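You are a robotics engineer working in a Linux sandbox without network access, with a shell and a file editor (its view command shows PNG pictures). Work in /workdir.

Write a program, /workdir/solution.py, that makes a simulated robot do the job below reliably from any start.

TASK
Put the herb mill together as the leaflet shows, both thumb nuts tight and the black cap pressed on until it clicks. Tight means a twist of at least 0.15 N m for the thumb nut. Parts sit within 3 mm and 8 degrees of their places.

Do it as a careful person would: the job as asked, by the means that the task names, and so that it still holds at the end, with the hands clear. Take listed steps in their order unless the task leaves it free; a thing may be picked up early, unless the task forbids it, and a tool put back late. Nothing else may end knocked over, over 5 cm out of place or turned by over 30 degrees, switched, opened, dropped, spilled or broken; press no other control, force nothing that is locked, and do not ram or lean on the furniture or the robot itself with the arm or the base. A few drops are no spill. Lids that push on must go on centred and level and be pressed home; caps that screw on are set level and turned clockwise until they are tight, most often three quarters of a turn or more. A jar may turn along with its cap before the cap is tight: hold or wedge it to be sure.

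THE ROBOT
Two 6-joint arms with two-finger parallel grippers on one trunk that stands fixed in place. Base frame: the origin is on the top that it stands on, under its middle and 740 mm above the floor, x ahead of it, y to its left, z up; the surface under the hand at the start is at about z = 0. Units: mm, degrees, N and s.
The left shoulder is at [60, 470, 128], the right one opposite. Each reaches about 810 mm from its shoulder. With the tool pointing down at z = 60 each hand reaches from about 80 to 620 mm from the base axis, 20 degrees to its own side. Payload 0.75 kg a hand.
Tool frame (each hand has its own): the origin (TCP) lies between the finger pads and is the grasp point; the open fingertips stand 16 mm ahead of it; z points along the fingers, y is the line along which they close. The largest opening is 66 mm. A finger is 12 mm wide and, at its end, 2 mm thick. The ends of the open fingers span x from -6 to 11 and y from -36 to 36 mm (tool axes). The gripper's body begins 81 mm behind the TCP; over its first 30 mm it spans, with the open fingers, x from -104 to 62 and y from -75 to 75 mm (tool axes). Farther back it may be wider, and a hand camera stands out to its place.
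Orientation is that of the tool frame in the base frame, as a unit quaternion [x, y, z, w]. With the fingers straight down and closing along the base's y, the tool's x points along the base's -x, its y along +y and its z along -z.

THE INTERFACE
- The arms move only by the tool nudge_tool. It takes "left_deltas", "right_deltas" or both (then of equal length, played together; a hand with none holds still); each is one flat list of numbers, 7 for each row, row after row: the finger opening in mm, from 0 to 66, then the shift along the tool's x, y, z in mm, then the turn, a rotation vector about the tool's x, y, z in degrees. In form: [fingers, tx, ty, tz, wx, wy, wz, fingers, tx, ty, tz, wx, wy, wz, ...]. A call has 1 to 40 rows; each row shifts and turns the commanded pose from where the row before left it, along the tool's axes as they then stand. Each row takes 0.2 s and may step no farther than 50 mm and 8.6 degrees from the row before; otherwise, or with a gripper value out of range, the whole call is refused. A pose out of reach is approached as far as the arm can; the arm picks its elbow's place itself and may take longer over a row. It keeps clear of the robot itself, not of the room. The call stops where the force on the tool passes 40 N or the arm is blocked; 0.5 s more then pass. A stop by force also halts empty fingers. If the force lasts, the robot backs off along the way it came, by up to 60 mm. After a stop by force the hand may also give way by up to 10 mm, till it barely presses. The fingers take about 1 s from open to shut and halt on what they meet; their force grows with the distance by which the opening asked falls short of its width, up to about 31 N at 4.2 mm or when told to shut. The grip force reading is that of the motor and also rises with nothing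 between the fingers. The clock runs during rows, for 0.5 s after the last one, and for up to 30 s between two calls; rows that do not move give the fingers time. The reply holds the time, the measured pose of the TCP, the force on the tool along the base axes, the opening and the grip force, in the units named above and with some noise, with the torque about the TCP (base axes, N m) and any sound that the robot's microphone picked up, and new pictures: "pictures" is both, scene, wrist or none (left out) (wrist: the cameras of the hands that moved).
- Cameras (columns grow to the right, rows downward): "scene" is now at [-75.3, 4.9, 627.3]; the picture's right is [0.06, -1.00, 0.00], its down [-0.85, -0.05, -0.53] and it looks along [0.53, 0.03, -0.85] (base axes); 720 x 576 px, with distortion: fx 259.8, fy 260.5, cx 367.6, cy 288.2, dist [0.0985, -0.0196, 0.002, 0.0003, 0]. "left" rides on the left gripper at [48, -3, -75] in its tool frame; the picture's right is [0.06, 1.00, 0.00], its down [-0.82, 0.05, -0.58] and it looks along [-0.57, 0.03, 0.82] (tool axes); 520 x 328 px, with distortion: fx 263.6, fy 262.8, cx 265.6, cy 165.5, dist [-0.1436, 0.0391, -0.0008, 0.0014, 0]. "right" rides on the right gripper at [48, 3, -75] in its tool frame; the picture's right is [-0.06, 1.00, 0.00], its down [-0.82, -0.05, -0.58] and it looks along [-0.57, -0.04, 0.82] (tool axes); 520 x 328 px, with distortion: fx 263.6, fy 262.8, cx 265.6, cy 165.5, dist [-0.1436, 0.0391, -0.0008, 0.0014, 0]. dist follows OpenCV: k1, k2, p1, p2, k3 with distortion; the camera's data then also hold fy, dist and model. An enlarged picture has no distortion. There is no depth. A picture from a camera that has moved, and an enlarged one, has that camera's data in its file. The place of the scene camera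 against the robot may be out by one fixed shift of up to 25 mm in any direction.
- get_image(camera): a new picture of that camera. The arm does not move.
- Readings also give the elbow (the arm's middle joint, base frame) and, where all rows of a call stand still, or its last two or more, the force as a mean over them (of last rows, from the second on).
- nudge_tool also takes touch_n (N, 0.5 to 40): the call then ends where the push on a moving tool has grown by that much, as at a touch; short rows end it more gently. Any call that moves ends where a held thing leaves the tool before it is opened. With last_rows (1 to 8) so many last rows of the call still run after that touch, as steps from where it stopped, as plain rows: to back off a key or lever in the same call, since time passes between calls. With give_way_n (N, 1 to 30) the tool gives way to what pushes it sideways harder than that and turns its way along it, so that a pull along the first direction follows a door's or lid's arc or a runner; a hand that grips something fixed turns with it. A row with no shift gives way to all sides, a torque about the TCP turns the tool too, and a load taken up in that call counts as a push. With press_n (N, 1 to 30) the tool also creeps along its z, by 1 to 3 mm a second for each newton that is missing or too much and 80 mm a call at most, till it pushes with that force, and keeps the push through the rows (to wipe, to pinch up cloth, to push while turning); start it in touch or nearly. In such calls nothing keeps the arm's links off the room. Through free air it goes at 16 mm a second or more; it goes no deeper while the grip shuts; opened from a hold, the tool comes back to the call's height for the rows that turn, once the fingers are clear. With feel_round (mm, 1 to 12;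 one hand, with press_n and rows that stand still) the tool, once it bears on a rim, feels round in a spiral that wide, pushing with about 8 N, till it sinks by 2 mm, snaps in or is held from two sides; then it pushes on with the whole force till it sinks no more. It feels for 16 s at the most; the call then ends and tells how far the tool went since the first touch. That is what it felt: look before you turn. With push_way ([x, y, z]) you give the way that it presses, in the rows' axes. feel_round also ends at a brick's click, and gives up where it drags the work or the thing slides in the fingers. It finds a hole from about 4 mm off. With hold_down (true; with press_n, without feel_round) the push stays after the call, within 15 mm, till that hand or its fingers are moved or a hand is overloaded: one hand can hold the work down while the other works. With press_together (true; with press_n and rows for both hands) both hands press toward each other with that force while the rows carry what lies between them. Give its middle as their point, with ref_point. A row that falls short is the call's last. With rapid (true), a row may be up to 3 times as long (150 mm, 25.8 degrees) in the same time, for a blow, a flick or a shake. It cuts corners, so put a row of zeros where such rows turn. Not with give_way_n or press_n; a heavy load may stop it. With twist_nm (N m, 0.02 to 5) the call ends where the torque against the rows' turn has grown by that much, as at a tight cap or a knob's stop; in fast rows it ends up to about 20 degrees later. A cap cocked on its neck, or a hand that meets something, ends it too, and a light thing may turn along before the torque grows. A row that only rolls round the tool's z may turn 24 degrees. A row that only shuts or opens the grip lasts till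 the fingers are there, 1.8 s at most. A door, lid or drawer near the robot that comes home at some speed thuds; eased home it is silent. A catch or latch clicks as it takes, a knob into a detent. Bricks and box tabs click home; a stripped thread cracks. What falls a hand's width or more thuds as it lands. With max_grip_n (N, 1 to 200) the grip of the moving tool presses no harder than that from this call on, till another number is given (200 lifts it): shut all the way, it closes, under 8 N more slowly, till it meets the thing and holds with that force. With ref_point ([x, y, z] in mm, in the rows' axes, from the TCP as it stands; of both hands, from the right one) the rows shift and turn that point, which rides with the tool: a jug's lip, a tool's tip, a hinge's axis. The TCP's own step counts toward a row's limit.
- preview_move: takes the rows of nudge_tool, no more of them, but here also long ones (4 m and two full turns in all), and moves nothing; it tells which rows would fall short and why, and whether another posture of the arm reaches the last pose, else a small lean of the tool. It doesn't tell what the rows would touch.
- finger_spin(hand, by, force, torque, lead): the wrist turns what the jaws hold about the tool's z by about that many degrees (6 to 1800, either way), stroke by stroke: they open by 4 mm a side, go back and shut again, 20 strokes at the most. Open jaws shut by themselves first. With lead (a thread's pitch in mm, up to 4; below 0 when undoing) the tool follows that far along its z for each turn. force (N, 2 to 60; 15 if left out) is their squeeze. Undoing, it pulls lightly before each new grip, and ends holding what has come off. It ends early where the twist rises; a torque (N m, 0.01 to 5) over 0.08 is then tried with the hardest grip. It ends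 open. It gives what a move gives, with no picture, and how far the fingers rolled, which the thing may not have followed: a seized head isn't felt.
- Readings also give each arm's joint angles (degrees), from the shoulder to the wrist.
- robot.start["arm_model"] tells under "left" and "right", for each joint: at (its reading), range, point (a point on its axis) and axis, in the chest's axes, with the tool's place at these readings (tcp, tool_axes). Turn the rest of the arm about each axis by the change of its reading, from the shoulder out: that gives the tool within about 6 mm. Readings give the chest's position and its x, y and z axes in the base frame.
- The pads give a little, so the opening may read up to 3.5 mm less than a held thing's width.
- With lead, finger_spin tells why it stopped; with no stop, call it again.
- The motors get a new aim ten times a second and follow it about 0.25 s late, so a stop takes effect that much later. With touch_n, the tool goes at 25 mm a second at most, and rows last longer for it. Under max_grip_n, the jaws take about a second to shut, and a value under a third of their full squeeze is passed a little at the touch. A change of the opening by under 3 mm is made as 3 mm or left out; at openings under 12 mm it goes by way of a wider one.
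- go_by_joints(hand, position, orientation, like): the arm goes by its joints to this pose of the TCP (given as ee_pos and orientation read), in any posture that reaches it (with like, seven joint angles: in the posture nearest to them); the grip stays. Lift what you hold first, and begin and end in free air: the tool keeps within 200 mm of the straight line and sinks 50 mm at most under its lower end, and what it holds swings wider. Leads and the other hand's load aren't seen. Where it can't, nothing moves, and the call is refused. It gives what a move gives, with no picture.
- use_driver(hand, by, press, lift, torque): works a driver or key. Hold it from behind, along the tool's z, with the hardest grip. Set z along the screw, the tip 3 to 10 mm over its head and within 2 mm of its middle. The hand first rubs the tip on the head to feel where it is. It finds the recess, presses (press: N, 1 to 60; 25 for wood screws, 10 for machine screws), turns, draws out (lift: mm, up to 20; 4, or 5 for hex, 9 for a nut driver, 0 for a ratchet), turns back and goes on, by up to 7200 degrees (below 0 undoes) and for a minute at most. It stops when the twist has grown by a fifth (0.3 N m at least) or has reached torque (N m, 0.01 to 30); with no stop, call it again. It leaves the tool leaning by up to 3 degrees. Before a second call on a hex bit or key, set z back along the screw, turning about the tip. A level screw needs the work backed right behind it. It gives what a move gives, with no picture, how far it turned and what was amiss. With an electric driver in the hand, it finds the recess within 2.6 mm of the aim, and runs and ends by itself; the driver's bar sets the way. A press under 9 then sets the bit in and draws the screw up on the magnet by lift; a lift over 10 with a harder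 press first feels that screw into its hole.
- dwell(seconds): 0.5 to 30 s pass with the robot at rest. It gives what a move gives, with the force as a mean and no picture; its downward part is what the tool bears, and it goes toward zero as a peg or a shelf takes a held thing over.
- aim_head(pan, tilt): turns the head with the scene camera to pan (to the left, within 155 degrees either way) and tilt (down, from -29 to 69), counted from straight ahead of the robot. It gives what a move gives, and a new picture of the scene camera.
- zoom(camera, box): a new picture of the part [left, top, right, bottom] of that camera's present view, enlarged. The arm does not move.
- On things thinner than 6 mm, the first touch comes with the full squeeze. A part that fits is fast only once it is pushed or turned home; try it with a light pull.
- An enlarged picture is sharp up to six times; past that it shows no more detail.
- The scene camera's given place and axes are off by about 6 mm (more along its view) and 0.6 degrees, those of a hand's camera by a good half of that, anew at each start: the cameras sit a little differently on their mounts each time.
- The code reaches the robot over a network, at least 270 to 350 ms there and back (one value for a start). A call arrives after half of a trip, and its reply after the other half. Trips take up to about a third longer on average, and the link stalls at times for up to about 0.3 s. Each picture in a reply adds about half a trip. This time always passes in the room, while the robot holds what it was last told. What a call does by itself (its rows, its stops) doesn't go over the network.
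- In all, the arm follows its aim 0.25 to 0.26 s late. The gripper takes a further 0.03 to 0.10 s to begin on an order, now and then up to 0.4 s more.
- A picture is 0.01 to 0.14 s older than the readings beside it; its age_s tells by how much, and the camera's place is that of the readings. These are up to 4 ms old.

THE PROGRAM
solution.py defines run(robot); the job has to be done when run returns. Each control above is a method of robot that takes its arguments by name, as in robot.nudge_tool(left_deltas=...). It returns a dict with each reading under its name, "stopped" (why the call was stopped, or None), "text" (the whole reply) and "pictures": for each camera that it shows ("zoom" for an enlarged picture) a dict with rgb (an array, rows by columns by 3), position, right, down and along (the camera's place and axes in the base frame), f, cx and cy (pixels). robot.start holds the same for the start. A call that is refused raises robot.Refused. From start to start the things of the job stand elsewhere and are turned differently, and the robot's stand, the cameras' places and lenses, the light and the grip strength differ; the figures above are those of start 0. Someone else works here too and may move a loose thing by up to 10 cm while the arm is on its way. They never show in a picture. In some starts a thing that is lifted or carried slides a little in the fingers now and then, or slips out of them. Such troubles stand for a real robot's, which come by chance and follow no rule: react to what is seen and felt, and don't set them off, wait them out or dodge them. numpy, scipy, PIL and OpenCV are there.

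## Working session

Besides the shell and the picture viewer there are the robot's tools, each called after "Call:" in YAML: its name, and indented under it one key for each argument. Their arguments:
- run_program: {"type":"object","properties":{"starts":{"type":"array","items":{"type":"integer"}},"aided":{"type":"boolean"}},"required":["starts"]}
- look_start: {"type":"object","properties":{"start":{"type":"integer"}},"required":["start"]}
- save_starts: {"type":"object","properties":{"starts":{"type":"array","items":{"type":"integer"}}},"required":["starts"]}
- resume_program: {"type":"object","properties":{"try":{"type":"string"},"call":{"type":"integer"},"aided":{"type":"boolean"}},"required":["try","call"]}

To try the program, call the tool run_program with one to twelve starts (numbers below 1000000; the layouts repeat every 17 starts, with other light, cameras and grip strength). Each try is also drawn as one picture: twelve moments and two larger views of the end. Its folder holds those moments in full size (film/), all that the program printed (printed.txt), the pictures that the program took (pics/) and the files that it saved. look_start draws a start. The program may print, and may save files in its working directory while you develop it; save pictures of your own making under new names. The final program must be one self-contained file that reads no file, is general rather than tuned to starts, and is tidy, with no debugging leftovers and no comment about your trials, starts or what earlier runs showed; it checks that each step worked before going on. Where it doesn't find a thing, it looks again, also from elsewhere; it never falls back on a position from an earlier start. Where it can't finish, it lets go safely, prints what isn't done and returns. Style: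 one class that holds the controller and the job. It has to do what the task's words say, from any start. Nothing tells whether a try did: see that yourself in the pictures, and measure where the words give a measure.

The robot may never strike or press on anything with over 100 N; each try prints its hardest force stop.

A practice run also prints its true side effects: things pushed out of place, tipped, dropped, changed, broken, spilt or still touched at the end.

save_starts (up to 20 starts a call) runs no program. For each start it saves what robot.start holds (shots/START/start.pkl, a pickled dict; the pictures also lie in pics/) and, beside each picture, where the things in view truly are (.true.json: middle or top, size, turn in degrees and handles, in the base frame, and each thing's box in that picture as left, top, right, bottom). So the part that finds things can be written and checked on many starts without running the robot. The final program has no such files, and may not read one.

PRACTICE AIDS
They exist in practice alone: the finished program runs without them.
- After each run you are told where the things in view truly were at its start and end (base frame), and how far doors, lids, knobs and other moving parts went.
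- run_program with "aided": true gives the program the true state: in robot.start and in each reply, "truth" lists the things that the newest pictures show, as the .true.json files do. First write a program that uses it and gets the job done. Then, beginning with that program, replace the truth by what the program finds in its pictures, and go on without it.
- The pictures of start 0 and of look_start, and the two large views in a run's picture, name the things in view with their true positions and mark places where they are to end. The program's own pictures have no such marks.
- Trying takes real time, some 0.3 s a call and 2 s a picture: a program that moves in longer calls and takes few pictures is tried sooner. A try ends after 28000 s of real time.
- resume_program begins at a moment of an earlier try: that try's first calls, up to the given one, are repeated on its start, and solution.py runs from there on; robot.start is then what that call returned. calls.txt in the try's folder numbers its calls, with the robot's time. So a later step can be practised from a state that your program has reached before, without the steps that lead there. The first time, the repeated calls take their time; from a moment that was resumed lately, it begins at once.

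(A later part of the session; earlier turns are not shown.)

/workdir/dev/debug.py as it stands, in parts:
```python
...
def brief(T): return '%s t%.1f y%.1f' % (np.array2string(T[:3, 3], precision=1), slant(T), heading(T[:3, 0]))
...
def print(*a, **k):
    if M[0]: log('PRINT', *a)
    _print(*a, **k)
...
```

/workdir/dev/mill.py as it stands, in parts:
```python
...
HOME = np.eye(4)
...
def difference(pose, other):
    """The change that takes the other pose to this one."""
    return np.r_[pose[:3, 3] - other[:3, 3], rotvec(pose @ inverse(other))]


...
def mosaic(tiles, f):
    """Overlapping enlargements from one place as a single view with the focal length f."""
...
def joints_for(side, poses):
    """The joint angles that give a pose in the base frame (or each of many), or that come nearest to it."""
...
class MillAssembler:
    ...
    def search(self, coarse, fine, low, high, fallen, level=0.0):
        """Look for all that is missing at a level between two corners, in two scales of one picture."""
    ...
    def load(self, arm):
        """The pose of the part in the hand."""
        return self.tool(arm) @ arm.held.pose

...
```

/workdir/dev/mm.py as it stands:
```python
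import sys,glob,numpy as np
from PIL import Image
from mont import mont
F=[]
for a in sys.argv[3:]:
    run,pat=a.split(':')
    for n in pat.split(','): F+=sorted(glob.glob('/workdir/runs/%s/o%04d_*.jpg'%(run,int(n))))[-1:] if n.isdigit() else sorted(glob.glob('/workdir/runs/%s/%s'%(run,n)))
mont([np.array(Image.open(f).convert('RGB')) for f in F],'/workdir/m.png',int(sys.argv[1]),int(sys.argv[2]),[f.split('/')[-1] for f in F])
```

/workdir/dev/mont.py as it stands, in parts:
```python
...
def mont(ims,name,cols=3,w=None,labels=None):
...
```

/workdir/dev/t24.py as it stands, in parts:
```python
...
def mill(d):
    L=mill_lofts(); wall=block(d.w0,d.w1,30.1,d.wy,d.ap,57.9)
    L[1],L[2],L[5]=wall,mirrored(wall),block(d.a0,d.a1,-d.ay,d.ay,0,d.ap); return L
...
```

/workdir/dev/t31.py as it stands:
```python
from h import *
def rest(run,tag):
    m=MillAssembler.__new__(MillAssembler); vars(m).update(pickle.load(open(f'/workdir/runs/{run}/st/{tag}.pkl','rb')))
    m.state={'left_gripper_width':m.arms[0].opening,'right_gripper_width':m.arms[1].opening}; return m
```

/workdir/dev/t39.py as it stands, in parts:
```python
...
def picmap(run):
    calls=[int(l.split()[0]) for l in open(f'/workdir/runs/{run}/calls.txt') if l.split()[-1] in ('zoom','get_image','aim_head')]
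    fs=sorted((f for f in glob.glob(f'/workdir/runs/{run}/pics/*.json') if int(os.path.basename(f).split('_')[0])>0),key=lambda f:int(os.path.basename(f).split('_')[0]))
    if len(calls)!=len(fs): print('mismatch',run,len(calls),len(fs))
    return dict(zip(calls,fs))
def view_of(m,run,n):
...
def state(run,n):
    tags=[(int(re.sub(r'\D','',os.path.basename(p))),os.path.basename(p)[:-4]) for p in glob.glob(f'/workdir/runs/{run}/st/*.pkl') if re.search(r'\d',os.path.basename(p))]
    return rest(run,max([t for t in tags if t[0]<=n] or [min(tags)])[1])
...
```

```bash
cd /workdir/runs/055_start53; ls | head -30; wc -l log.txt; tail -70 log.txt | cut -c1-220
```

```text
calls.txt
film
film.png
log.txt
o0051_inspect.jpg
o0053_inspect.jpg
o0058_regard.jpg
o0060_orient.jpg
o0062_orient.jpg
o0063_regard.jpg
o0076_confirm.jpg
o0076_orient.jpg
o0080_inspect.jpg
o0082_inspect.jpg
o0086_regard.jpg
o0088_orient.jpg
o0090_orient.jpg
o0091_regard.jpg
o0101_orient.jpg
o0102_regard.jpg
o0113_confirm.jpg
o0113_orient.jpg
o0117_inspect.jpg
o0119_inspect.jpg
o0124_regard.jpg
o0126_orient.jpg
o0128_orient.jpg
o0129_regard.jpg
o0138_orient.jpg
o0139_regard.jpg
177 log.txt
 #223 settle t555 tool [ -0.7 -60.5 101.8] F [0.9 0.9 2. ] Mz -0.03 w 29.2 lag [-0.1 -1.   0.3  0.1 -0.3 -0.4]
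 #227 orient q 0.85 [ 0.52  0.34  0.17 -0.1   0.17  0.11]
 #227 straddle nut q 0.90/1.00 [  0.4 -60.2  82.1] t0.4 y90.0 | true [  0. -60.  82.] t0 y-77
 #228 settle t570 tool [  0.1 -59.2 102.2] F [2.8 3.4 0.7] Mz -0.04 w 28.9 lag [ 0.4 -1.8  0.6 -0.1 -0.3 -0.4]
 #231 orient q 0.81 [ 0.17 -0.37  0.13 -0.1  -0.23 -0.14]
 #231 straddle nut q 0.86/1.00 [ -0.1 -60.1  81.9] t0.4 y90.0 | true [  0. -60.  82.] t0 y-77
 #232 settle t575 tool [ -0.  -61.  101.2] F [3.1 4.1 1.5] Mz 0.03 w 28.9 lag [-0.  -1.8  0.4  0.1 -0.4  0.3]
 #236 orient q 0.84 [-0.11 -0.12 -0.02  0.12  0.22  0.08]
 #236 straddle nut q 0.89/1.00 [  0.2 -60.1  81.9] t0.3 y90.0 | true [  0. -60.  82.] t0 y-82
 #237 settle t584 tool [ -0.1 -60.4 101.8] F [-2.6 -3.9 -0.1] Mz -0.05 w 29.4 lag [ 0.3 -0.9 -0.3  0.  -0.3 -0.6]
  #239 nudge_tool stopped in row 10 (right hand): the torque grew by the amount asked; the commanded pose is now the measured one
 #243 orient q 0.84 [ 0.03  0.15  0.12 -0.07 -0.05  0.06]
 #243 straddle nut q 0.90/1.00 [  0.2 -60.   81.8] t0.3 y90.0 | true [  0. -60.  82.] t0 y-82
 #245 settle t597 tool [  0.4 -59.  101.6] F [2.4 2.8 0.7] Mz 0.03 w 29.4 lag [-0.1 -1.6 -0.1 -0.1 -0.2  0. ]
 #249 orient q 0.82 [ 0.14 -0.21 -0.07  0.04  0.05  0.08]
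 #249 straddle nut q 0.88/1.00 [  0.3 -60.1  81.8] t0.3 y90.0 | true [  0. -60.  82.] t0 y-82
 #250 settle t606 tool [  0.4 -59.8 102.6] F [-4.1 -4.  -0.4] Mz -0.05 w 29.7 lag [-0.4 -0.6 -0.7  0.2 -0.1 -0.8]
 #254 orient q 0.83 [-0.11  0.07 -0.19  0.02 -0.    0.04]
 #254 straddle nut q 0.85/1.00 [  0.3 -60.1  81.9] t0.2 y90.0 | true [  0. -60.  82.] t0 y-83
 #255 settle t615 tool [ -0.6 -59.9 101.9] F [-1.9 -3.3 -1.1] Mz -0.03 w 29.7 lag [-0.1 -0.5 -1.  -0.   0.  -0.1]
 #259 orient q 0.83 [-0.11  0.09  0.02 -0.04 -0.   -0.01]
 #259 straddle nut q 0.85/1.00 [  0.3 -60.1  81.8] t0.4 y90.0 | true [  0. -60.  82.] t0 y-83
 #260 settle t624 tool [  0.4 -59.8 102.2] F [-3.2 -4.4 -0.4] Mz -0.02 w 29.4 lag [-0.1 -0.6 -0.7  0.1 -0.1 -0.7]
  #262 nudge_tool stopped in row 10 (right hand): the torque grew by the amount asked; the commanded pose is now the measured one
 #266 orient q 0.83 [ 0.2   0.03  0.06  0.02 -0.05 -0.07]
 #266 straddle nut q 0.88/1.00 [  0.3 -60.1  81.9] t0.3 y90.0 | true [  0. -60.  82.] t0 y-83
 #268 settle t636 tool [ -0.2 -60.9 101.9] F [ 0.8  1.2 -2. ] Mz 0.03 w 29.4 lag [-0.  -2.1 -0.9  0.2 -0.1 -0.2]
 #272 orient q 0.83 [-0.06 -0.15  0.01  0.07  0.09  0.01]
 #272 straddle nut q 0.85/1.00 [  0.3 -60.   81.8] t0.4 y90.0 | true [  0. -60.  82.] t0 y-84
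 #273 settle t645 tool [ -0.6 -59.7 101.7] F [-2.5 -6.2 -0.7] Mz -0.08 w 29.4 lag [ 0.3 -0.6 -0.8 -0.  -0.2 -0.5]
 #277 orient q 0.82 [-0.09  0.04 -0.13  0.    0.03  0.04]
 #277 straddle nut q 0.88/1.00 [  0.3 -60.   81.8] t0.3 y90.0 | true [  0. -60.  82.] t0 y-84
 #278 settle t653 tool [  0.  -60.8 101.6] F [2.8 5.2 0. ] Mz -0.05 w 29.4 lag [-0.4 -1.9 -0.6  0.1  0.2 -0.3]
 #282 orient q 0.83 [ 0.03 -0.09  0.19 -0.01 -0.05 -0.05]
 #282 straddle nut q 0.83/1.00 [  0.2 -60.1  81.9] t0.4 y90.0 | true [  0. -60.  82.] t0 y-84
 #283 settle t662 tool [  0.1 -60.2 102.5] F [-2.6 -3.2 -0.3] Mz -0.06 w 29.4 lag [ 0.4 -0.4 -1.1 -0.1  0.1 -0.5]
 #287 orient q 0.82 [ 0.01  0.33 -0.01  0.01 -0.04  0.04]
 #287 straddle nut q 0.86/1.00 [  0.3 -60.1  81.8] t0.3 y90.0 | true [  0. -60.  82.] t0 y-85
 #289 settle t672 tool [ -0.4 -60.5 100.7] F [-2.9 -4.4 -0.4] Mz -0.01 w 29.4 lag [ 0.1 -0.6 -0.7 -0.2 -0.1 -0. ]
 #293 orient q 0.83 [-0.02 -0.1  -0.07 -0.01  0.09  0.03]
 #293 straddle nut q 0.86/1.00 [  0.2 -60.1  81.8] t0.3 y90.0 | true [  0. -60.  82.] t0 y-85
 #294 settle t681 tool [  0.4 -59.3 102.3] F [4.4 7.  0.6] Mz -0.03 w 29.4 lag [ 0.4 -2.1 -0.1 -0.2 -0.2 -0.3]
 #298 orient q 0.83 [ 0.26 -0.07 -0.11  0.06 -0.1  -0.09]
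 #298 straddle nut q 0.90/1.00 [  0.3 -60.1  81.9] t0.3 y90.0 | true [  0. -60.  82.] t0 y-85
 #299 settle t689 tool [ -0.  -60.1 102.4] F [4.8 6.5 0.6] Mz -0.06 w 29.4 lag [ 0.  -1.7 -0.8  0.   0.4 -0.2]
 #303 orient q 0.82 [-0.1  -0.17 -0.05  0.04  0.06  0.08]
 #303 straddle nut q 0.90/1.00 [  0.2 -60.   81.8] t0.4 y90.0 | true [  0. -60.  82.] t0 y-86
 #304 settle t698 tool [ -0.  -59.3 102.1] F [-2.8 -5.7 -0.2] Mz -0.07 w 29.4 lag [ 0.  -0.3 -1.3  0.1  0.3 -0.4]
 #308 orient q 0.82 [-0.19 -0.27 -0.02 -0.04  0.   -0.09]
 #308 straddle nut q 0.89/1.00 [  0.2 -60.   81.8] t0.4 y90.0 | true [  0. -60.  82.] t0 y-86
 #310 settle t709 tool [  0.9 -59.8 102.7] F [ 3.2  2.9 -0.1] Mz 0.02 w 29.4 lag [ 0.1 -1.8 -0.9 -0.2  0.1 -0.1]
 #314 orient q 0.82 [ 0.29  0.41  0.13 -0.01  0.03  0.  ]
 #314 straddle nut q 0.92/1.00 [  0.2 -60.1  81.8] t0.3 y90.0 | true [  0. -60.  82.] t0 y-86
 #316 settle t719 tool [  0.8 -59.2 102.7] F [ 3.   5.3 -0.2] Mz 0.00 w 29.4 lag [ 0.1 -1.8 -0.7 -0.2  0.2 -0.1]
 #320 orient q 0.83 [-0.19  0.02 -0.29  0.03 -0.08 -0.04]
 #320 straddle nut q 0.90/1.00 [  0.2 -60.   81.7] t0.3 y90.0 | true [  0. -60.  82.] t0 y-86
 #327 settle t735 tool [ -2.9 -59.9  89.3] F [ 3.7  6.7 -0.2] Mz 0.01 w 29.4 lag [ 0.  -1.8 -0.3 -0.  -0.  -0. ]
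 #331 orient q 0.72 [ 0.11 -0.   -0.42 -0.1  -0.16 -0.21]
 #331 straddle nut q 0.92/1.00 [  0.4 -59.9  81.5] t0.2 y90.0 | true [  0. -60.  82.] t0 y-86
  #336 nudge_tool stopped in row 2 (right hand): the force on the tool passed its limit at 41 N (the readings are from after the stop); the commanded pose is now the measured one
PRINT Attempt 1 to fit the first nut failed: the right arm was stopped: stopped in row 2 (right hand): the force on the tool passed its limit at 41 N (the readings are from after the stop); the commanded pose is now the 
=== checkpoint trouble336 call 336 clock 749.2 cpu 67
  #338 nudge_tool stopped in row 4 (right hand): the force on the tool passed its limit at 52 N (the readings are from after the stop); the commanded pose is now the measured one
PRINT Attempt 2 to fit the first nut failed: the right arm was stopped: stopped in row 4 (right hand): the force on the tool passed its limit at 52 N (the readings are from after the stop); the commanded pose is now the 
=== checkpoint trouble338 call 338 clock 752.5 cpu 67
  #340 nudge_tool stopped in row 4 (right hand): the force on the tool passed its limit at 52 N (the readings are from after the stop); the commanded pose is now the measured one
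PRINT Attempt 3 to fit the first nut failed: the right arm was stopped: stopped in row 4 (right hand): the force on the tool passed its limit at 52 N (the readings are from after the stop); the commanded pose is now the 
PRINT Giving up: it was not possible to fit the first nut. Parts not fitted: first nut, second nut, lid, collar, crank, cap, box.
  #342 nudge_tool stopped in row 4 (right hand): the force on the tool passed its limit at 48 N (the readings are from after the stop); the commanded pose is now the measured one
END [('mill box', [350.0, 251.0, 19.0], -70.0, 0), ('burr spindle', [350.0, 30.0, 111.0], -97.0, 0), ('burr ring', [350.0, 30.0, 78.0], -167.0, 0), ('mill hopper', [350.0, 31.0, 100.0], 90.0, 0), ('hopper lid', [239.0, 4
```

```bash
cd /workdir/runs/055_start53; sed -n 75,108p log.txt | cut -c1-200; sed -n 318,343p calls.txt | cut -c1-260; cd /workdir/dev; python3 mm.py 2 700 055_start53:320,331
```

```text
 #160 settle t342 tool [  52.2 -423.2   18.9] F [ 1.9 -0.5 -1.2] Mz 0.03 w 37.3 lag [ 0.  -0.8 -0.6 -0.2  0.1  0.2]
 #163 regard nut q 0.79/1.00 [  52.3 -423.5   25.9] t1.4 y15.0 | true [  53. -423.   26.] t0 y-158
 #163 regard nut q 0.76/1.00 [  52.6 -423.4   25.7] t0.3 y15.1 | true [  53. -423.   26.] t0 y-158
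 #165 orient q 0.82 [ 1.07 -0.8   1.51 -0.1   0.11 -0.16]
 #166 bring t356 [  3.8 -60.2  92.7] t0.3 y109.8 F [0.6 0.4 1.2] Mz -0.03 w 22.7 lag [-0.4 -0.8  0.2  0.1  0.  -0.2]
 #167 orient q 0.85 [ 0.41  0.03  0.01 -0.15 -0.03 -0.03]
 #168 regard nut q 0.81/1.00 [  4.3 -60.5  92.9] t0.4 y109.8 | true [  4. -61.  93.] t1 y-63
 #168 regard nut q 0.83/1.00 [  4.3 -60.3  92.8] t0.8 y109.8 | true [  4. -61.  93.] t1 y-63
 #175 settle t366 [  0.9 -60.4  93.4] t0.2 y109.9 F [ 0.1  1.8 -0.2] Mz -0.03 w 22.7 lag [-0.1 -1.4 -0.4  0.1  0.2  0. ]
 #176 descend t369 [ -0.3 -60.6  87.5] t0.9 y109.8 F [-3.7 -4.1  3.4] Mz 0.07 w 22.7 lag [-0.2 -0.4  0.1 -0.  -0.2 -0.1]
 #179 orient q 0.83 [-0.21  0.14  0.24  0.12  0.21  0.08]
 #179 straddle nut q 0.89/1.00 [  0.3 -60.4  88.1] t0.3 y90.0 | true [  0. -60.  88.] t0 y-98
 #180 settle t375 tool [  0.1 -61.  107.4] F [ 1.5  1.4 -1.1] Mz -0.04 w 29.7 lag [ 0.2 -2.5 -0.1  0.1 -0.3 -0.4]
 #184 orient q 0.85 [-0.49 -0.22 -0.04  0.02 -0.14 -0.01]
 #184 straddle nut q 0.91/1.00 [  0.1 -60.3  87.8] t0.6 y90.0 | true [  0. -60.  88.] t0 y105
 #186 settle t392 tool [  0.8 -60.7 107.6] F [ 1.3  0.8 -1.6] Mz -0.01 w 28.9 lag [-0.1 -2.5 -0.4  0.3  0.  -0.2]
 #190 orient q 0.84 [ 0.11 -0.07  0.28  0.09 -0.08 -0.01]
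 #190 straddle nut q 0.96/1.00 [ -0.1 -60.4  87.4] t0.7 y90.0 | true [  0. -60.  87.] t0 y-54
 #191 settle t407 tool [  1.4 -59.6 107.7] F [-3.  -5.6 -0.5] Mz -0.03 w 28.9 lag [-0.1 -1.  -0.2  0.1 -0.2 -0.7]
 #196 orient q 0.84 [-0.26  0.17 -0.23  0.01 -0.   -0.06]
 #196 straddle nut q 0.92/1.00 [ -0.  -60.4  86.6] t0.5 y90.0 | true [  0. -60.  86.] t0 y-36
 #198 settle t438 tool [ -0.7 -60.  106.9] F [-1.6 -3.   0. ] Mz -0.08 w 28.9 lag [-0.2 -0.8 -0.   0.1 -0.2 -0.2]
 #203 orient q 0.82 [ 0.04  0.08 -0.22 -0.07 -0.08  0.01]
 #203 straddle nut q 0.94/1.00 [  0.1 -60.4  85.6] t0.4 y90.0 | true [  0. -60.  85.] t0 y-5
 #204 settle t467 tool [ -0.1 -59.8 106. ] F [ 2.   4.1 -1.2] Mz -0.04 w 28.9 lag [ 0.3 -2.5  0.6 -0.1 -0.5 -0.4]
 #209 orient q 0.84 [ 0.07  0.05  0.39 -0.04  0.06 -0.13]
 #209 straddle nut q 0.92/1.00 [  0.1 -60.3  84.6] t0.4 y90.0 | true [  0. -60.  84.] t0 y24
 #210 settle t496 tool [  1.  -60.3 104.6] F [2.4 2.8 0.2] Mz -0.06 w 28.9 lag [ 0.4 -1.7  0.4  0.  -0.3 -0.5]
 #215 orient q 0.84 [-0.04 -0.07 -0.29  0.    0.02  0.17]
 #215 straddle nut q 0.91/1.00 [  0.1 -60.3  83.6] t0.3 y90.0 | true [  0. -60.  83.] t0 y27
 #217 settle t527 tool [  0.7 -60.2 103.1] F [ 3.2  4.3 -1.1] Mz 0.02 w 28.9 lag [ 0.  -2.5  0.1  0.1 -0.2 -0.1]
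 #222 orient q 0.83 [ 0.17  0.14  0.08 -0.02  0.01 -0.05]
 #222 straddle nut q 0.91/1.00 [  0.1 -60.3  82.6] t0.2 y90.0 | true [  0. -60.  82.] t0 y37
 #223 settle t555 tool [ -0.7 -60.5 101.8] F [0.9 0.9 2. ] Mz -0.03 w 29.2 lag [-0.1 -1.   0.3  0.1 -0.3 -0.4]
318 723.6 s nudge_tool
319 725.0 s nudge_tool
320 725.4 s zoom
321 727.8 s nudge_tool
322 729.0 s nudge_tool
323 730.3 s nudge_tool
324 731.5 s nudge_tool
325 732.7 s nudge_tool
326 734.0 s nudge_tool
327 735.2 s nudge_tool
328 736.5 s nudge_tool
329 739.9 s nudge_tool
330 741.4 s nudge_tool
331 741.7 s zoom
332 744.2 s nudge_tool
333 745.5 s nudge_tool
334 746.7 s nudge_tool
335 747.9 s nudge_tool
336 749.2 s nudge_tool
337 750.9 s nudge_tool
338 752.5 s nudge_tool
339 754.3 s nudge_tool
340 756.0 s nudge_tool
341 757.2 s nudge_tool
342 758.7 s nudge_tool
343 759.1 s get_image
```

View /workdir/m.png

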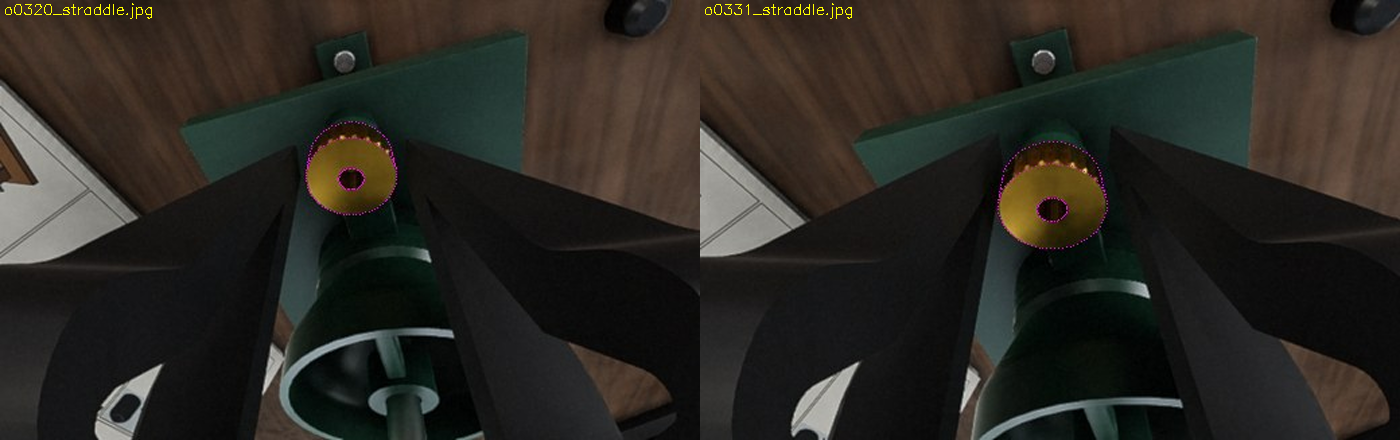

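```bash
cd /workdir/dev; cat > t47.py <<'E'
from mill import *
import pickle,sys,glob,os
np.set_printoptions(precision=2, suppress=True, linewidth=200)
import __main__
for n in (245,294,304,310,316,327):
    d=pickle.load(open(f'/workdir/runs/055_start53/st/{n}.pkl','rb'))
    a=d['arms'][1]
    print(n,'q',a.q,'aim',joints_for(a.side,a.aim),'adrift',a.adrift,'local',difference(a.local,HOME))
    print(a.friction.T, np.sqrt(np.array([np.diag(x) for x in a.doubt]).T)[1])
E
python3 t47.py; grep -c "torque grew" /workdir/runs/055_*/log.txt; grep -c "straddle" /workdir/runs/055_*/log.txt; ls /workdir/runs/055_start53/ | grep -v "^o0"
```

```text
245 q [ 56.28  36.94  58.23   1.01  84.49 -44.04] aim [ 56.21  35.33  58.1    0.91  84.26 -44.02] adrift False local [ 1.07 -1.32  1.47 -0.28  0.18 -0.07]
[[ 0.   -0.15 -0.2  -0.75 -0.9   0.  ]
 [-0.04 -0.13  0.39 -0.06 -0.15 -0.18]
 [ 0.39  0.51  0.37  0.08  0.05  0.27]] [1.   0.23 0.23 0.08 0.08 0.12]
294 q [ 56.22  37.14  57.69   1.04  85.16 -43.77] aim [ 56.65  35.05  57.56   0.87  84.93 -44.07] adrift False local [ 0.53 -1.01  1.46 -0.18  0.29  0.04]
[[ 0.   -0.15 -0.2  -0.74 -0.9   0.  ]
 [ 0.04  0.03  0.16 -0.1  -0.07 -0.06]
 [ 0.39  0.5   0.33  0.12  0.07  0.27]] [0.07 0.21 0.22 0.07 0.07 0.13]
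304 q [ 56.34  36.91  58.14   0.9   84.73 -43.4 ] aim [ 56.35  36.6   56.87   0.96  85.07 -43.82] adrift False local [ 0.83 -1.03  1.59 -0.08  0.26  0.03]
[[ 0.   -0.15 -0.2  -0.74 -0.9   0.  ]
 [ 0.04  0.22 -0.11 -0.1   0.09 -0.13]
 [ 0.39  0.48  0.3   0.12  0.13  0.27]] [0.07 0.21 0.22 0.06 0.07 0.13]
310 q [ 56.29  37.03  57.81   0.79  84.95 -43.76] aim [ 56.38  35.25  56.95   0.59  85.01 -43.82] adrift False local [ 0.86 -1.61  1.74 -0.12  0.26 -0.07]
[[ 0.   -0.15 -0.2  -0.74 -0.9   0.  ]
 [ 0.04  0.14  0.01 -0.16  0.   -0.08]
 [ 0.39  0.41  0.35  0.09  0.03  0.27]] [0.07 0.21 0.22 0.06 0.06 0.13]
316 q [ 56.41  36.58  58.71   0.61  83.95 -43.62] aim [ 56.47  34.8   58.03   0.46  84.15 -43.76] adrift False local [ 1.28 -1.74  2.56 -0.13  0.29 -0.07]
[[ 0.   -0.15 -0.2  -0.74 -0.9   0.  ]
 [ 0.04  0.19 -0.   -0.13  0.02 -0.13]
 [ 0.39  0.41  0.34  0.09  0.02  0.27]] [0.07 0.21 0.22 0.06 0.07 0.13]
327 q [ 56.68  37.36  60.07   0.84  82.83 -43.98] aim [ 56.71  35.52  59.77   0.83  82.81 -44.01] adrift False local [ 1.98 -3.19  4.47 -0.1   0.2  -0.11]
[[ 0.   -0.15 -0.2  -0.74 -0.9   0.  ]
 [-0.    0.21  0.03 -0.08  0.17 -0.15]
 [ 0.38  0.44  0.47  0.12  0.16  0.26]] [0.07 0.21 0.22 0.07 0.07 0.07]
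/workdir/runs/055_start48/log.txt:2
/workdir/runs/055_start49/log.txt:4
/workdir/runs/055_start50/log.txt:4
/workdir/runs/055_start51/log.txt:4
/workdir/runs/055_start52/log.txt:4
/workdir/runs/055_start53/log.txt:2
/workdir/runs/055_start54/log.txt:4
/workdir/runs/055_start55/log.txt:8
/workdir/runs/055_start56/log.txt:4
/workdir/runs/055_start57/log.txt:4
/workdir/runs/055_start58/log.txt:0
/workdir/runs/055_start59/log.txt:2
/workdir/runs/055_start48/log.txt:14
/workdir/runs/055_start49/log.txt:37
/workdir/runs/055_start50/log.txt:23
/workdir/runs/055_start51/log.txt:23
/workdir/runs/055_start52/log.txt:36
/workdir/runs/055_start53/log.txt:27
/workdir/runs/055_start54/log.txt:27
/workdir/runs/055_start55/log.txt:63
/workdir/runs/055_start56/log.txt:24
/workdir/runs/055_start57/log.txt:26
/workdir/runs/055_start58/log.txt:0
/workdir/runs/055_start59/log.txt:16
calls.txt
film
film.png
log.txt
pics
printed.txt
solution.py
st
```

```bash
cd /workdir/runs/055_start48; grep -n "first_nut" log.txt; sed -n '/checkpoint first_nut/,$p' log.txt | cut -c1-330 | head -70; grep -n "straddle\|torque grew\|blocked" ../055_start55/log.txt | awk '{print $2,$3,$(NF-1),$NF}' | tr '\n' ';' | cut -c1-2500
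```

```text
132:=== checkpoint first_nut call 253 clock 597.4 cpu 65
=== checkpoint first_nut call 253 clock 597.4 cpu 65
PLAN second nut right cost 5.5 lean 8 to [ -45. -136.    0.] w 23.2 [array([  66.,    3.,  130.,   14.,   51., -117.]), array([ 61.,  24.,  97.,  11.,  53., -45.])]
 #256 inspect nut q 0.96/1.00 [-157.7 -276.9   -1.6] t0.3 y180.0 | true [-156. -275.    0.] t0 y-74
 #258 inspect nut q 0.87/1.00 [-158.  -277.2   -0.2] t0.5 y180.0 | true [-156. -275.    0.] t0 y-74
 #259 settle t613 tool [-156.9 -277.7   19.5] F [0.8 0.  1.6] Mz 0.06 w 37.5 lag [ 0.5 -0.4  0.1 -0.1 -0.1  0.4]
  #261 nudge_tool stopped in row 7 (right hand): the held thing left the tool; the commanded pose is now the measured one
PRINT Attempt 1 to fit the second nut failed: the second nut slipped out of the fingers.
=== checkpoint trouble261 call 261 clock 616.7 cpu 69
 #270 FOUND second nut by head q 0.83/1.00 [-158.6 -284.4    0. ] t0.0 y0.0 | true [-159. -285.    0.] t0 y-67
 #273 FOUND second nut by hand q 0.99/1.00 [-159.9 -286.3    0. ] t0.2 y-0.0 | true [-159. -285.    0.] t0 y-67
STOCK {'box': '[-148.8 -122.8    0. ] t0.1 y-91.8', 'lid': '[-57.9 186.3   0. ] t0.0 y-0.0', 'spindle rest': '[  69.  -159.5    0. ] t0.1 y89.7', 'crank': '[ -19.9 -318.4    0. ] t0.0 y126.2', 'collar': '[  69.8 -243.6    0. ] t0.0 y0.0', 'cap': '[-194.1 -352.     0. ] t0.0 y0.0', 'second nut': '[-159.9 -286.3    0. ] t0.2 y-0.0
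=== checkpoint stock273 call 273 clock 648.9 cpu 80
PLAN second nut right cost 5.6 lean 8 to [ -45. -136.    0.] w 23.2 [array([  66.,    1.,  132.,   14.,   50., -117.]), array([ 61.,  24.,  97.,  11.,  53., -45.])]
 #276 inspect nut q 0.94/1.00 [-160.9 -286.2   -1.5] t0.4 y180.0 | true [-159. -285.    0.] t0 y-67
 #278 inspect nut q 0.87/1.00 [-160.4 -286.7   -0.1] t0.5 y180.0 | true [-159. -285.    0.] t0 y-67
 #279 settle t664 tool [-159.1 -286.9   20.5] F [1.4 0.4 1.7] Mz 0.01 w 36.9 lag [ 0.3 -0.1 -0.1  0.3 -0.   0.1]
 #282 regard nut q 0.86/1.00 [-161.  -289.1   25. ] t0.7 y179.5 | true [-159. -287.   25.] t1 y-68
 #282 regard nut q 0.86/1.00 [-161.1 -289.2   24.9] t0.8 y179.4 | true [-159. -287.   25.] t1 y-68
  #283 nudge_tool stopped in row 12 (right hand): the held thing left the tool; the commanded pose is now the measured one
PRINT Attempt 2 to fit the second nut failed: the second nut slipped out of the fingers.
=== checkpoint trouble283 call 283 clock 672.7 cpu 84
 #292 FOUND second nut by head q 0.84/1.00 [ -87.  -191.6   11.6] t90.0 y12.5 | true [ -81. -188.   -4.] t90 y-49
 #297 orient q 0.77 [ 1.36 -3.51  2.83  0.23  0.21  0.08]
 #297 search_mill nut q 0.25/1.00 [-1.6 57.2 82. ] t1.0 y0.0 | true [  0. -60.  82.] t0 y39
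 #297 search_mill nut q 0.24/1.00 [-2.6 57.  82.5] t2.6 y0.0 | true [  0. -60.  82.] t0 y39
 #297 search_mill nut q 0.23/1.00 [-2.8 57.1 83.7] t1.5 y0.0 | true [  0. -60.  82.] t0 y39
 #300 FOUND second nut by hand q 0.86/1.00 [ -85.6 -192.5   11.6] t89.5 y43.0 | true [ -81. -188.   -4.] t90 y-49
 #332 FOUND second nut by hand q 0.75/0.99 [ -33.2 -287.    11.6] t89.3 y-137.5 | true [ -81. -188.   -4.] t90 y-49
STOCK {'box': '[-148.8 -122.8    0. ] t0.2 y-91.8', 'lid': '[-57.9 186.3   0. ] t0.0 y-0.0', 'spindle rest': '[  69.  -159.5    0. ] t0.1 y89.7', 'crank': '[ -19.8 -318.5    0. ] t0.1 y126.2', 'collar': '[  69.8 -243.6    0. ] t0.0 y0.0', 'cap': '[-194.1 -352.     0. ] t0.0 y0.0'} missing ['second nut']
=== checkpoint stock406 call 406 clock 1047.5 cpu 180
PRINT Attempt 3 to fit the second nut failed: the second nut is nowhere to be seen.
=== checkpoint trouble406 call 406 clock 1047.5 cpu 180
 #414 orient q 0.77 [ 1.36 -3.48  2.85  0.23  0.22  0.08]
 #414 search_mill nut q 0.24/1.00 [-2.6 57.  82.5] t2.6 y0.0 | true [  0. -60.  82.] t0 y39
 #414 search_mill nut q 0.24/1.00 [-1.6 57.4 82.1] t0.8 y-0.0 | true [  0. -60.  82.] t0 y39
 #414 search_mill nut q 0.24/1.00 [-2.8 57.2 83.8] t1.3 y0.0 | true [  0. -60.  82.] t0 y39
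 #417 FOUND second nut by hand q 0.74/1.00 [ -74.8 -180.7   11.6] t88.9 y-131.6 | true [ -81. -188.   -4.] t90 y-49
 #436 FOUND second nut by hand q 0.76/1.00 [ 5.9 75.   0. ] t0.2 y0.0 | true [  0. -60.  82.] t0 y39
 #452 FOUND second nut by hand q 0.88/0.97 [ -46.  -298.4   11.6] t90.2 y-140.5 | true [ -81. -188.   -4.] t90 y-49
STOCK {'box': '[-148.8 -122.8    0. ] t0.2 y-91.8', 'lid': '[-57.9 186.3   0. ] t0.1 y-0.0', 'spindle rest': '[  69.  -159.5    0. ] t0.2 y89.7', 'crank': '[ -19.8 -318.5    0. ] t0.1 y126.2', 'collar': '[  69.8 -243.6    0. ] t0.1 y0.0', 'cap': '[-194.1 -352.     0. ] t0.0 y0.0'} missing ['second nut']
=== checkpoint stock525 call 525 clock 1417.0 cpu 282
PRINT Attempt 4 to fit the second nut failed: the second nut is nowhere to be seen.
=== checkpoint trouble525 call 525 clock 1417.0 cpu 282
 #533 orient q 0.77 [ 1.36 -3.49  2.86  0.23  0.22  0.08]
 #533 search_mill nut q 0.25/1.00 [-2.6 57.  82.4] t2.7 y0.0 | true [  0. -60.  82.] t0 y39
 #533 search_mill nut q 0.24/1.00 [-1.6 57.2 82. ] t1.0 y0.0 | true [  0. -60.  82.] t0 y39
 #533 search_mill nut q 0.24/1.00 [-2.9 56.9 83.6] t1.7 y0.0 | true [  0. -60.  82.] t0 y39
STOCK {'box': '[-148.8 -122.8    0. ] t0.3 y-91.8', 'lid': '[-57.9 186.3   0. ] t0.1 y-0.0', 'spindle rest': '[  69.1 -159.5    0. ] t0.2 y89.7', 'crank': '[ -19.8 -318.5    0. ] t0.1 y126.2', 'collar': '[  69.8 -243.6    0. ] t0.1 y0.0', 'cap': '[-194.1 -352.     0. ] t0.0 y0.0'} missing ['second nut']
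=== checkpoint stock635 call 635 clock 1760.2 cpu 369
PRINT Attempt 5 to fit the second nut failed: the second nut is nowhere to be seen.
PRINT Giving up: it was not possible to fit the second nut. Parts not fitted: second nut, lid, collar, crank, cap, box.
END [('mill box', [151.0, -43.0, 19.0], 178.0, 0), ('burr spindle', [300.0, 80.0, 111.0], -106.0, 1), ('burr ring', [300.0, 80.0, 78.0], 7.0, 0), ('mill hopper', [300.0, 81.0, 100.0], 90.0, 0), ('hopper lid', [242.0, 266.0, 8.0], 166.0, 0), ('setting collar', [371.0, -165.0, 5.0], -102.0, 0), ('crank handle', [263.0, -215.0, 17.
#170 straddle t0 y167;#177 straddle t0 y7;#185 straddle t0 y-144;#195 straddle t0 y-97;#206 straddle t0 y-65;#213 straddle t0 y-53;#219 straddle t0 y-5;#229 straddle t0 y10;#235 straddle t0 y-143;#242 straddle t0 y-143;#247 straddle t0 y-167;#250 nudge_tool measured one;#254 straddle t0 y-173;#260 straddle t0 y-173;#268 straddle t0 y-174;#276 straddle t0 y-174;#283 straddle t0 y-174;#289 straddle t0 y-175;#295 straddle t0 y-175;#304 straddle t0 y-175;#309 straddle t0 y-176;#314 straddle t0 y-176;#319 straddle t0 y-177;#324 straddle t0 y-177;#329 straddle t0 y-177;#335 straddle t0 y-177;#346 straddle t0 y-178;#357 straddle t0 y-178;#358 nudge_tool measured one;Attempt 1 measured one.;#381 straddle t0 y-178;#385 straddle t0 y-178;#392 straddle t0 y-178;#398 straddle t0 y-178;#404 straddle t0 y-179;#409 straddle t0 y-179;#414 straddle t0 y-179;#422 straddle t0 y-179;#427 straddle t0 y-180;#432 straddle t0 y-180;#438 straddle t0 y180;#441 nudge_tool measured one;#445 straddle t0 y180;#453 straddle t0 y180;#459 straddle t0 y179;#464 straddle t0 y179;#468 nudge_tool measured one;#472 straddle t0 y179;#477 straddle t0 y179;#482 nudge_tool measured one;#486 straddle t0 y178;#490 nudge_tool measured one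;#535 straddle t0 y172;#541 straddle t0 y23;#547 straddle t0 y-126;#553 straddle t0 y83;#559 straddle t0 y-72;#567 straddle t0 y-51;#575 straddle t0 y-30;#581 straddle t0 y15;#587 straddle t0 y37;#593 straddle t0 y-161;#598 straddle t0 y-161;#603 straddle t0 y-164;#608 straddle t0 y-166;#613 straddle t0 y-167;#616 nudge_tool measured one;#620 straddle t0 y-168;#626 straddle t0 y-168;#632 straddle t0 y-169;#635 nudge_tool measured one;#639 straddle t0 y-169;#642 nudge_tool measured one;
```

```bash
cd /workdir/runs/055_start48; ls pics | sed -n 1,400p | awk -F_ '{print $1}' | tr '\n' ' ' | cut -c1-1200; cd /workdir/dev; cat mm.py; cat t39.py; python3 mm.py 3 600 "055_start48:292,300,417"
```

```text
000 000 000 000 000 000 001 001 007 007 008 008 009 009 010 010 011 011 012 012 013 013 014 014 016 016 020 020 022 022 023 023 026 026 030 030 033 033 036 036 039 039 044 044 046 046 047 047 050 050 053 053 055 055 058 058 060 060 066 066 068 068 083 083 086 086 088 088 089 089 100 100 104 104 106 106 111 111 113 113 116 116 117 117 123 123 124 124 130 130 134 134 137 137 141 141 144 144 146 146 147 147 150 150 151 151 166 166 170 170 172 172 177 177 179 179 181 181 182 182 194 194 202 202 207 207 216 216 223 223 230 230 237 237 244 244 250 250 255 255 260 260 267 267 273 273 281 281 292 292 295 295 298 298 305 305 306 306 307 307 308 308 309 309 310 310 314 314 317 317 319 319 323 323 329 329 330 330 331 331 332 332 333 333 334 334 337 337 339 339 343 343 346 346 349 349 352 352 356 356 360 360 363 363 367 367 370 370 374 374 377 377 380 380 384 384 388 388 392 392 397 397 400 400 405 405 408 408 411 411 415 415 419 419 423 423 427 427 430 430 433 433 438 438 442 442 445 445 448 448 452 452 456 456 458 458 459 459 460 460 461 461 462 462 463 463 464 464 467 467 470 470 473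 473 477 477 481 481 484 484 487 487 490 490 494 494 497 497 501 501 504 504 507 507 511 511 515 515 518 518 
import sys,glob,numpy as np
from PIL import Image
from mont import mont
F=[]
for a in sys.argv[3:]:
    run,pat=a.split(':')
    for n in pat.split(','): F+=sorted(glob.glob('/workdir/runs/%s/o%04d_*.jpg'%(run,int(n))))[-1:] if n.isdigit() else sorted(glob.glob('/workdir/runs/%s/%s'%(run,n)))
mont([np.array(Image.open(f).convert('RGB')) for f in F],'/workdir/m.png',int(sys.argv[1]),int(sys.argv[2]),[f.split('/')[-1] for f in F])
from t31 import *
import json,re
from functools import lru_cache
@lru_cache(None)
def picmap(run):
    calls=[int(l.split()[0]) for l in open(f'/workdir/runs/{run}/calls.txt') if l.split()[-1] in ('zoom','get_image','aim_head')]
    fs=sorted((f for f in glob.glob(f'/workdir/runs/{run}/pics/*.json') if int(os.path.basename(f).split('_')[0])>0),key=lambda f:int(os.path.basename(f).split('_')[0]))
    if len(calls)!=len(fs): print('mismatch',run,len(calls),len(fs))
    return dict(zip(calls,fs))
def view_of(m,run,n):
    f=picmap(run)[n]; d=json.load(open(f)); d['rgb']=np.array(Image.open(f[:-5]+'.png').convert('RGB'))
    v=make_view(d); v.n=n
    if v.pose[2,3]>600: v.pose=m.head_error@v.pose; return v
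    best=None
    for a in m.arms:
        q=joints_for(a.side,v.pose@inverse(a.mount))
        if within_limits(q) and norm(difference(chain(a.side,q).pose@a.mount,v.pose))<1 and (best is None or strain(q)<best[0]): best=(strain(q),a,q)
    _,a,q=best; a.local=HOME
    v.pose=m.tool(a,q)@m.camera_mount(a); v.screens=[(finger_solid(66),m.tool(a,q))]; v.side=a.side; return v
def state(run,n):
    tags=[(int(re.sub(r'\D','',os.path.basename(p))),os.path.basename(p)[:-4]) for p in glob.glob(f'/workdir/runs/{run}/st/*.pkl') if re.search(r'\d',os.path.basename(p))]
    return rest(run,max([t for t in tags if t[0]<=n] or [min(tags)])[1])
PAT=r' #(\d+) FOUND ([a-z ]+) by (hand|head) q ([\d.]+).*?\[(.*?)\] t([\d.]+) y([-\d.]+).*true \[(.*?)\] t(\d+) y([-\d]+)'
def founds(runs):
    for run in runs:
        for l in open(f'/workdir/runs/{run}/log.txt'):
            g=re.match(PAT,l)
            if g: yield Record(run=run,n=int(g[1]),name=g[2],by=g[3],q=float(g[4]),at=np.array(g[5].split(),float),tilt=float(g[6]),yaw=float(g[7]),tat=np.array(g[8].split(),float),ttilt=float(g[9]),tyaw=float(g[10]))
RUNS=[os.path.basename(p) for p in sorted(glob.glob('/workdir/runs/05[12]_*')+glob.glob('/workdir/runs/046_*'))]
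if __name__=='__main__':
    print({k:v for k,v in json.load(open(picmap('052_start0')[200])).items()})
    ims=[];labs=[]
    for f in founds(RUNS):
        if f.by=='hand' and KIND[f.name] in sys.argv[1:] and norm(f.at-f.tat)<25:
            m=state(f.run,f.n); v=view_of(m,f.run,f.n); c=project(v,carry(inverse(v.pose),f.at*[1,1,0]+UP*8)); r=int(v.f[0]*(norm(CLOUDS[KIND[f.name]]).max()+6)/norm(v.pose[:3,3]-f.at))
            im=cv2.getRectSubPix(v.rgb,(2*r,2*r),tuple(map(float,c)))
            ims.append(cv2.resize(im,(200,200),interpolation=cv2.INTER_CUBIC)); labs.append(f'{f.run[1:3]}.{f.run[9:]}#{f.n} t{f.tilt:.0f} true {f.ttilt:.0f}')
    mont(ims[:40],'/workdir/m.png',8,200,labs)
```

View /workdir/m.png

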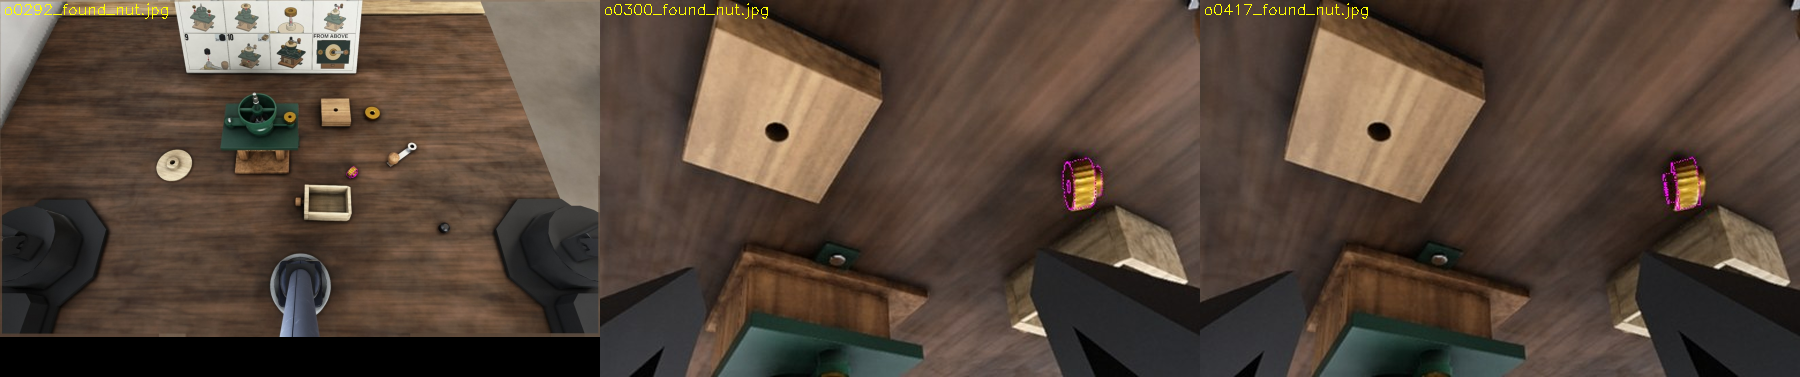

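```bash
cd /workdir/dev; cat src/30_vision.py | sed -n '/^def candidates/,$p'; sed -n '/^def evidence/,/^def /p' src/30_vision.py | head -5; cat > t48.py <<'E'
from t39 import *
run='055_start48'
print([n for n in picmap(run) if 284<n<310])
m=state(run,283)
ims=[view_of(m,run,n).rgb for n in picmap(run) if n in (295,303,420)]
mont(ims,'/workdir/m.png',3,600,['295','303','420'])
E
python3 t48.py
```

```text
def candidates(view, kind, low, high, poses, count):
    """The places between two corners on the table at which the part fits the view best."""
    cell = norm(view.pose[:3, 3] - np.r_[(low + high) / 2, 0]) / 4.5
    counts = np.ceil((high - low) / cell).astype(int)
    half = (high - low) / counts / 2
    step = 2.6 * 4.5 * cell / view.f[0]
    shifts = grid(half.max(), step)
    shifts = shifts[np.all(np.abs(shifts[:, :2]) < half + step / 2, 1)]
    found = []
    for index, stance in product(np.ndindex(*counts), poses):
        pose = frame(np.r_[low + (2 * np.array(index) + 1) * half, 0]) @ stance
        scores = sweep(view, view.pose, SHAPES[kind], pose, shifts, 2)
        for _ in range(3):
            best = shifts[scores.argmax()]
            found.append((scores.max(), frame(best) @ pose))
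            scores[norm(shifts - best) < 15] = -1
    kept = []
    for _, pose in sorted(found, key=lambda entry: -entry[0]):
        if len(kept) < count and sum(norm(pose[:3, 3] - other[:3, 3]) < 15 for other in kept) < min(len(poses), 2):
            kept.append(pose)
    return kept


def polish(view, kind, pose, reach, turns=0.0, others=(), plane=None):
    """The pose, slid and turned in a plane (the table's, if none is given), that fits the view best."""
    if plane is None:
        plane, turns = frame(carry(pose, CLOUDS[kind].mean(0))), turns * bool(period(kind, pose))
    distance = norm(view.pose[:3, 3] - plane[:3, 3])
    if view.f[0] > 2.2 * distance:
        view = mosaic([view], 1.7 * distance)
    step = 1.5 * distance / view.f[0]
    angle = max(np.degrees(1.5 * step / norm(carry(inverse(plane) @ pose, CLOUDS[kind])[:, :2]).max()), 2)
    shifts, best = grid(reach, step, plane[:3, :2].T), (-1, pose)
    for k in range(-round(turns / angle), round(turns / angle) + 1):
        trial = plane @ upright([0, 0, 0], k * angle) @ inverse(plane) @ pose
        scores = sweep(view, view.pose, SHAPES[kind], trial, shifts, 1, others, 150)
        best = max(best, (scores.max(), frame(shifts[scores.argmax()]) @ trial), key=lambda entry: entry[0])
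    return Record(score=best[0], pose=best[1])

def evidence(view, kind, pose, others):
    """The length (mm) of a thing's edges that shows, less a fifth of all that should; edges on one line count once."""
    distance = norm(view.pose[:3, 3] - pose[:3, 3])
    if view.f[0] > 3 * distance:
        view = mosaic([view], 2.5 * distance)
[287, 288, 289, 290, 291, 292, 295, 297, 300, 303, 306, 309]
```

View /workdir/m.png

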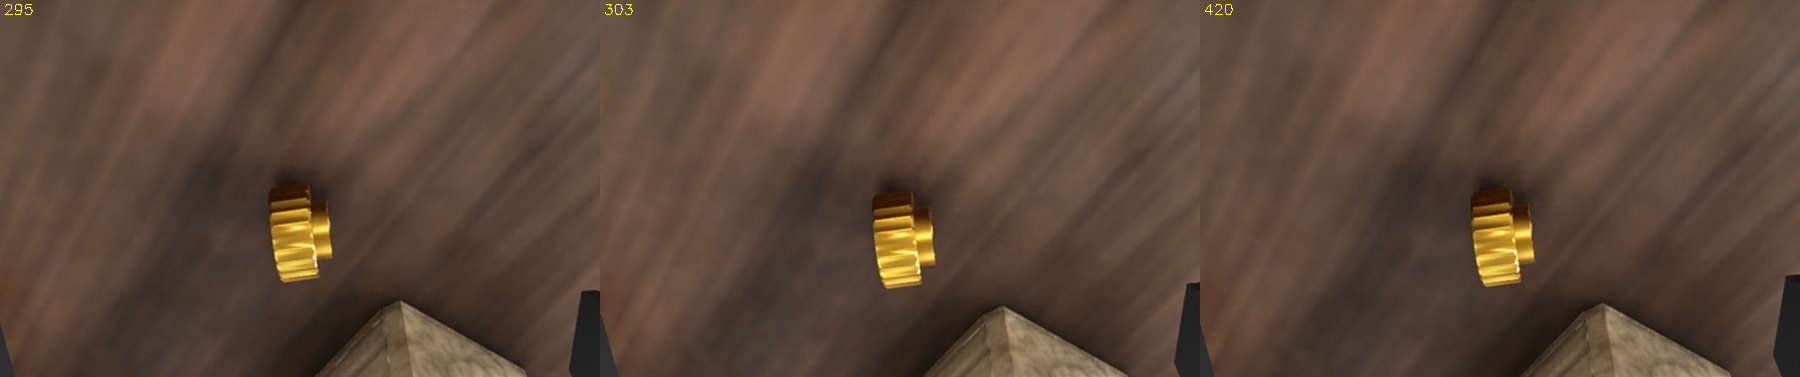

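```bash
cd /workdir/dev; sed -n '/^def evidence/,/^def candidates/p' src/30_vision.py; cat > t48.py <<'E'
from t39 import *
import mill
run='055_start48'
m=state(run,283)
for a in m.arms: a.held=None
_e=mill.evidence;_r=mill.refine
def ev(view,kind,pose,others):
    e=_e(view,kind,pose,others); print('   ev %.1f'%e,brief(pose)); return e
def rf(*a,**k):
    f=_r(*a,**k); print('  q %.2f/%.2f'%(f.quality,f.share),brief(f.pose)); return f
mill.evidence=ev; mill.refine=rf
for n in (295,303):
    v=view_of(m,run,n); p=np.array([-81.,-188,0]); m.things.pop('second nut',None)
    m.search(mosaic([v],190),v,p[:2]-30,p[:2]+30,True,0); print(n,'second nut' in m.things)
E
python3 t48.py
```

```text
def evidence(view, kind, pose, others):
    """The length (mm) of a thing's edges that shows, less a fifth of all that should; edges on one line count once."""
    distance = norm(view.pose[:3, 3] - pose[:3, 3])
    if view.f[0] > 3 * distance:
        view = mosaic([view], 2.5 * distance)
    seen = outline(view, view.pose, SHAPES[kind], pose, others)
    pixels, normals, lengths = edge_pixels(view, inverse(view.pose) @ pose, SHAPES[kind], seen)
    crowding = (np.exp(-norm(pixels[:, None] - pixels) ** 2 / 8) * np.abs(normals @ normals.T)) @ lengths / 5
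    u, v = pixels.round().astype(int).T
    support = edge_maps(view, 1)[directions(normals), v, u]
    return (lengths / np.maximum(crowding, 1)) @ (support - 0.2) * distance / view.f[0]


def candidates(view, kind, low, high, poses, count):
295 True
303 False
```

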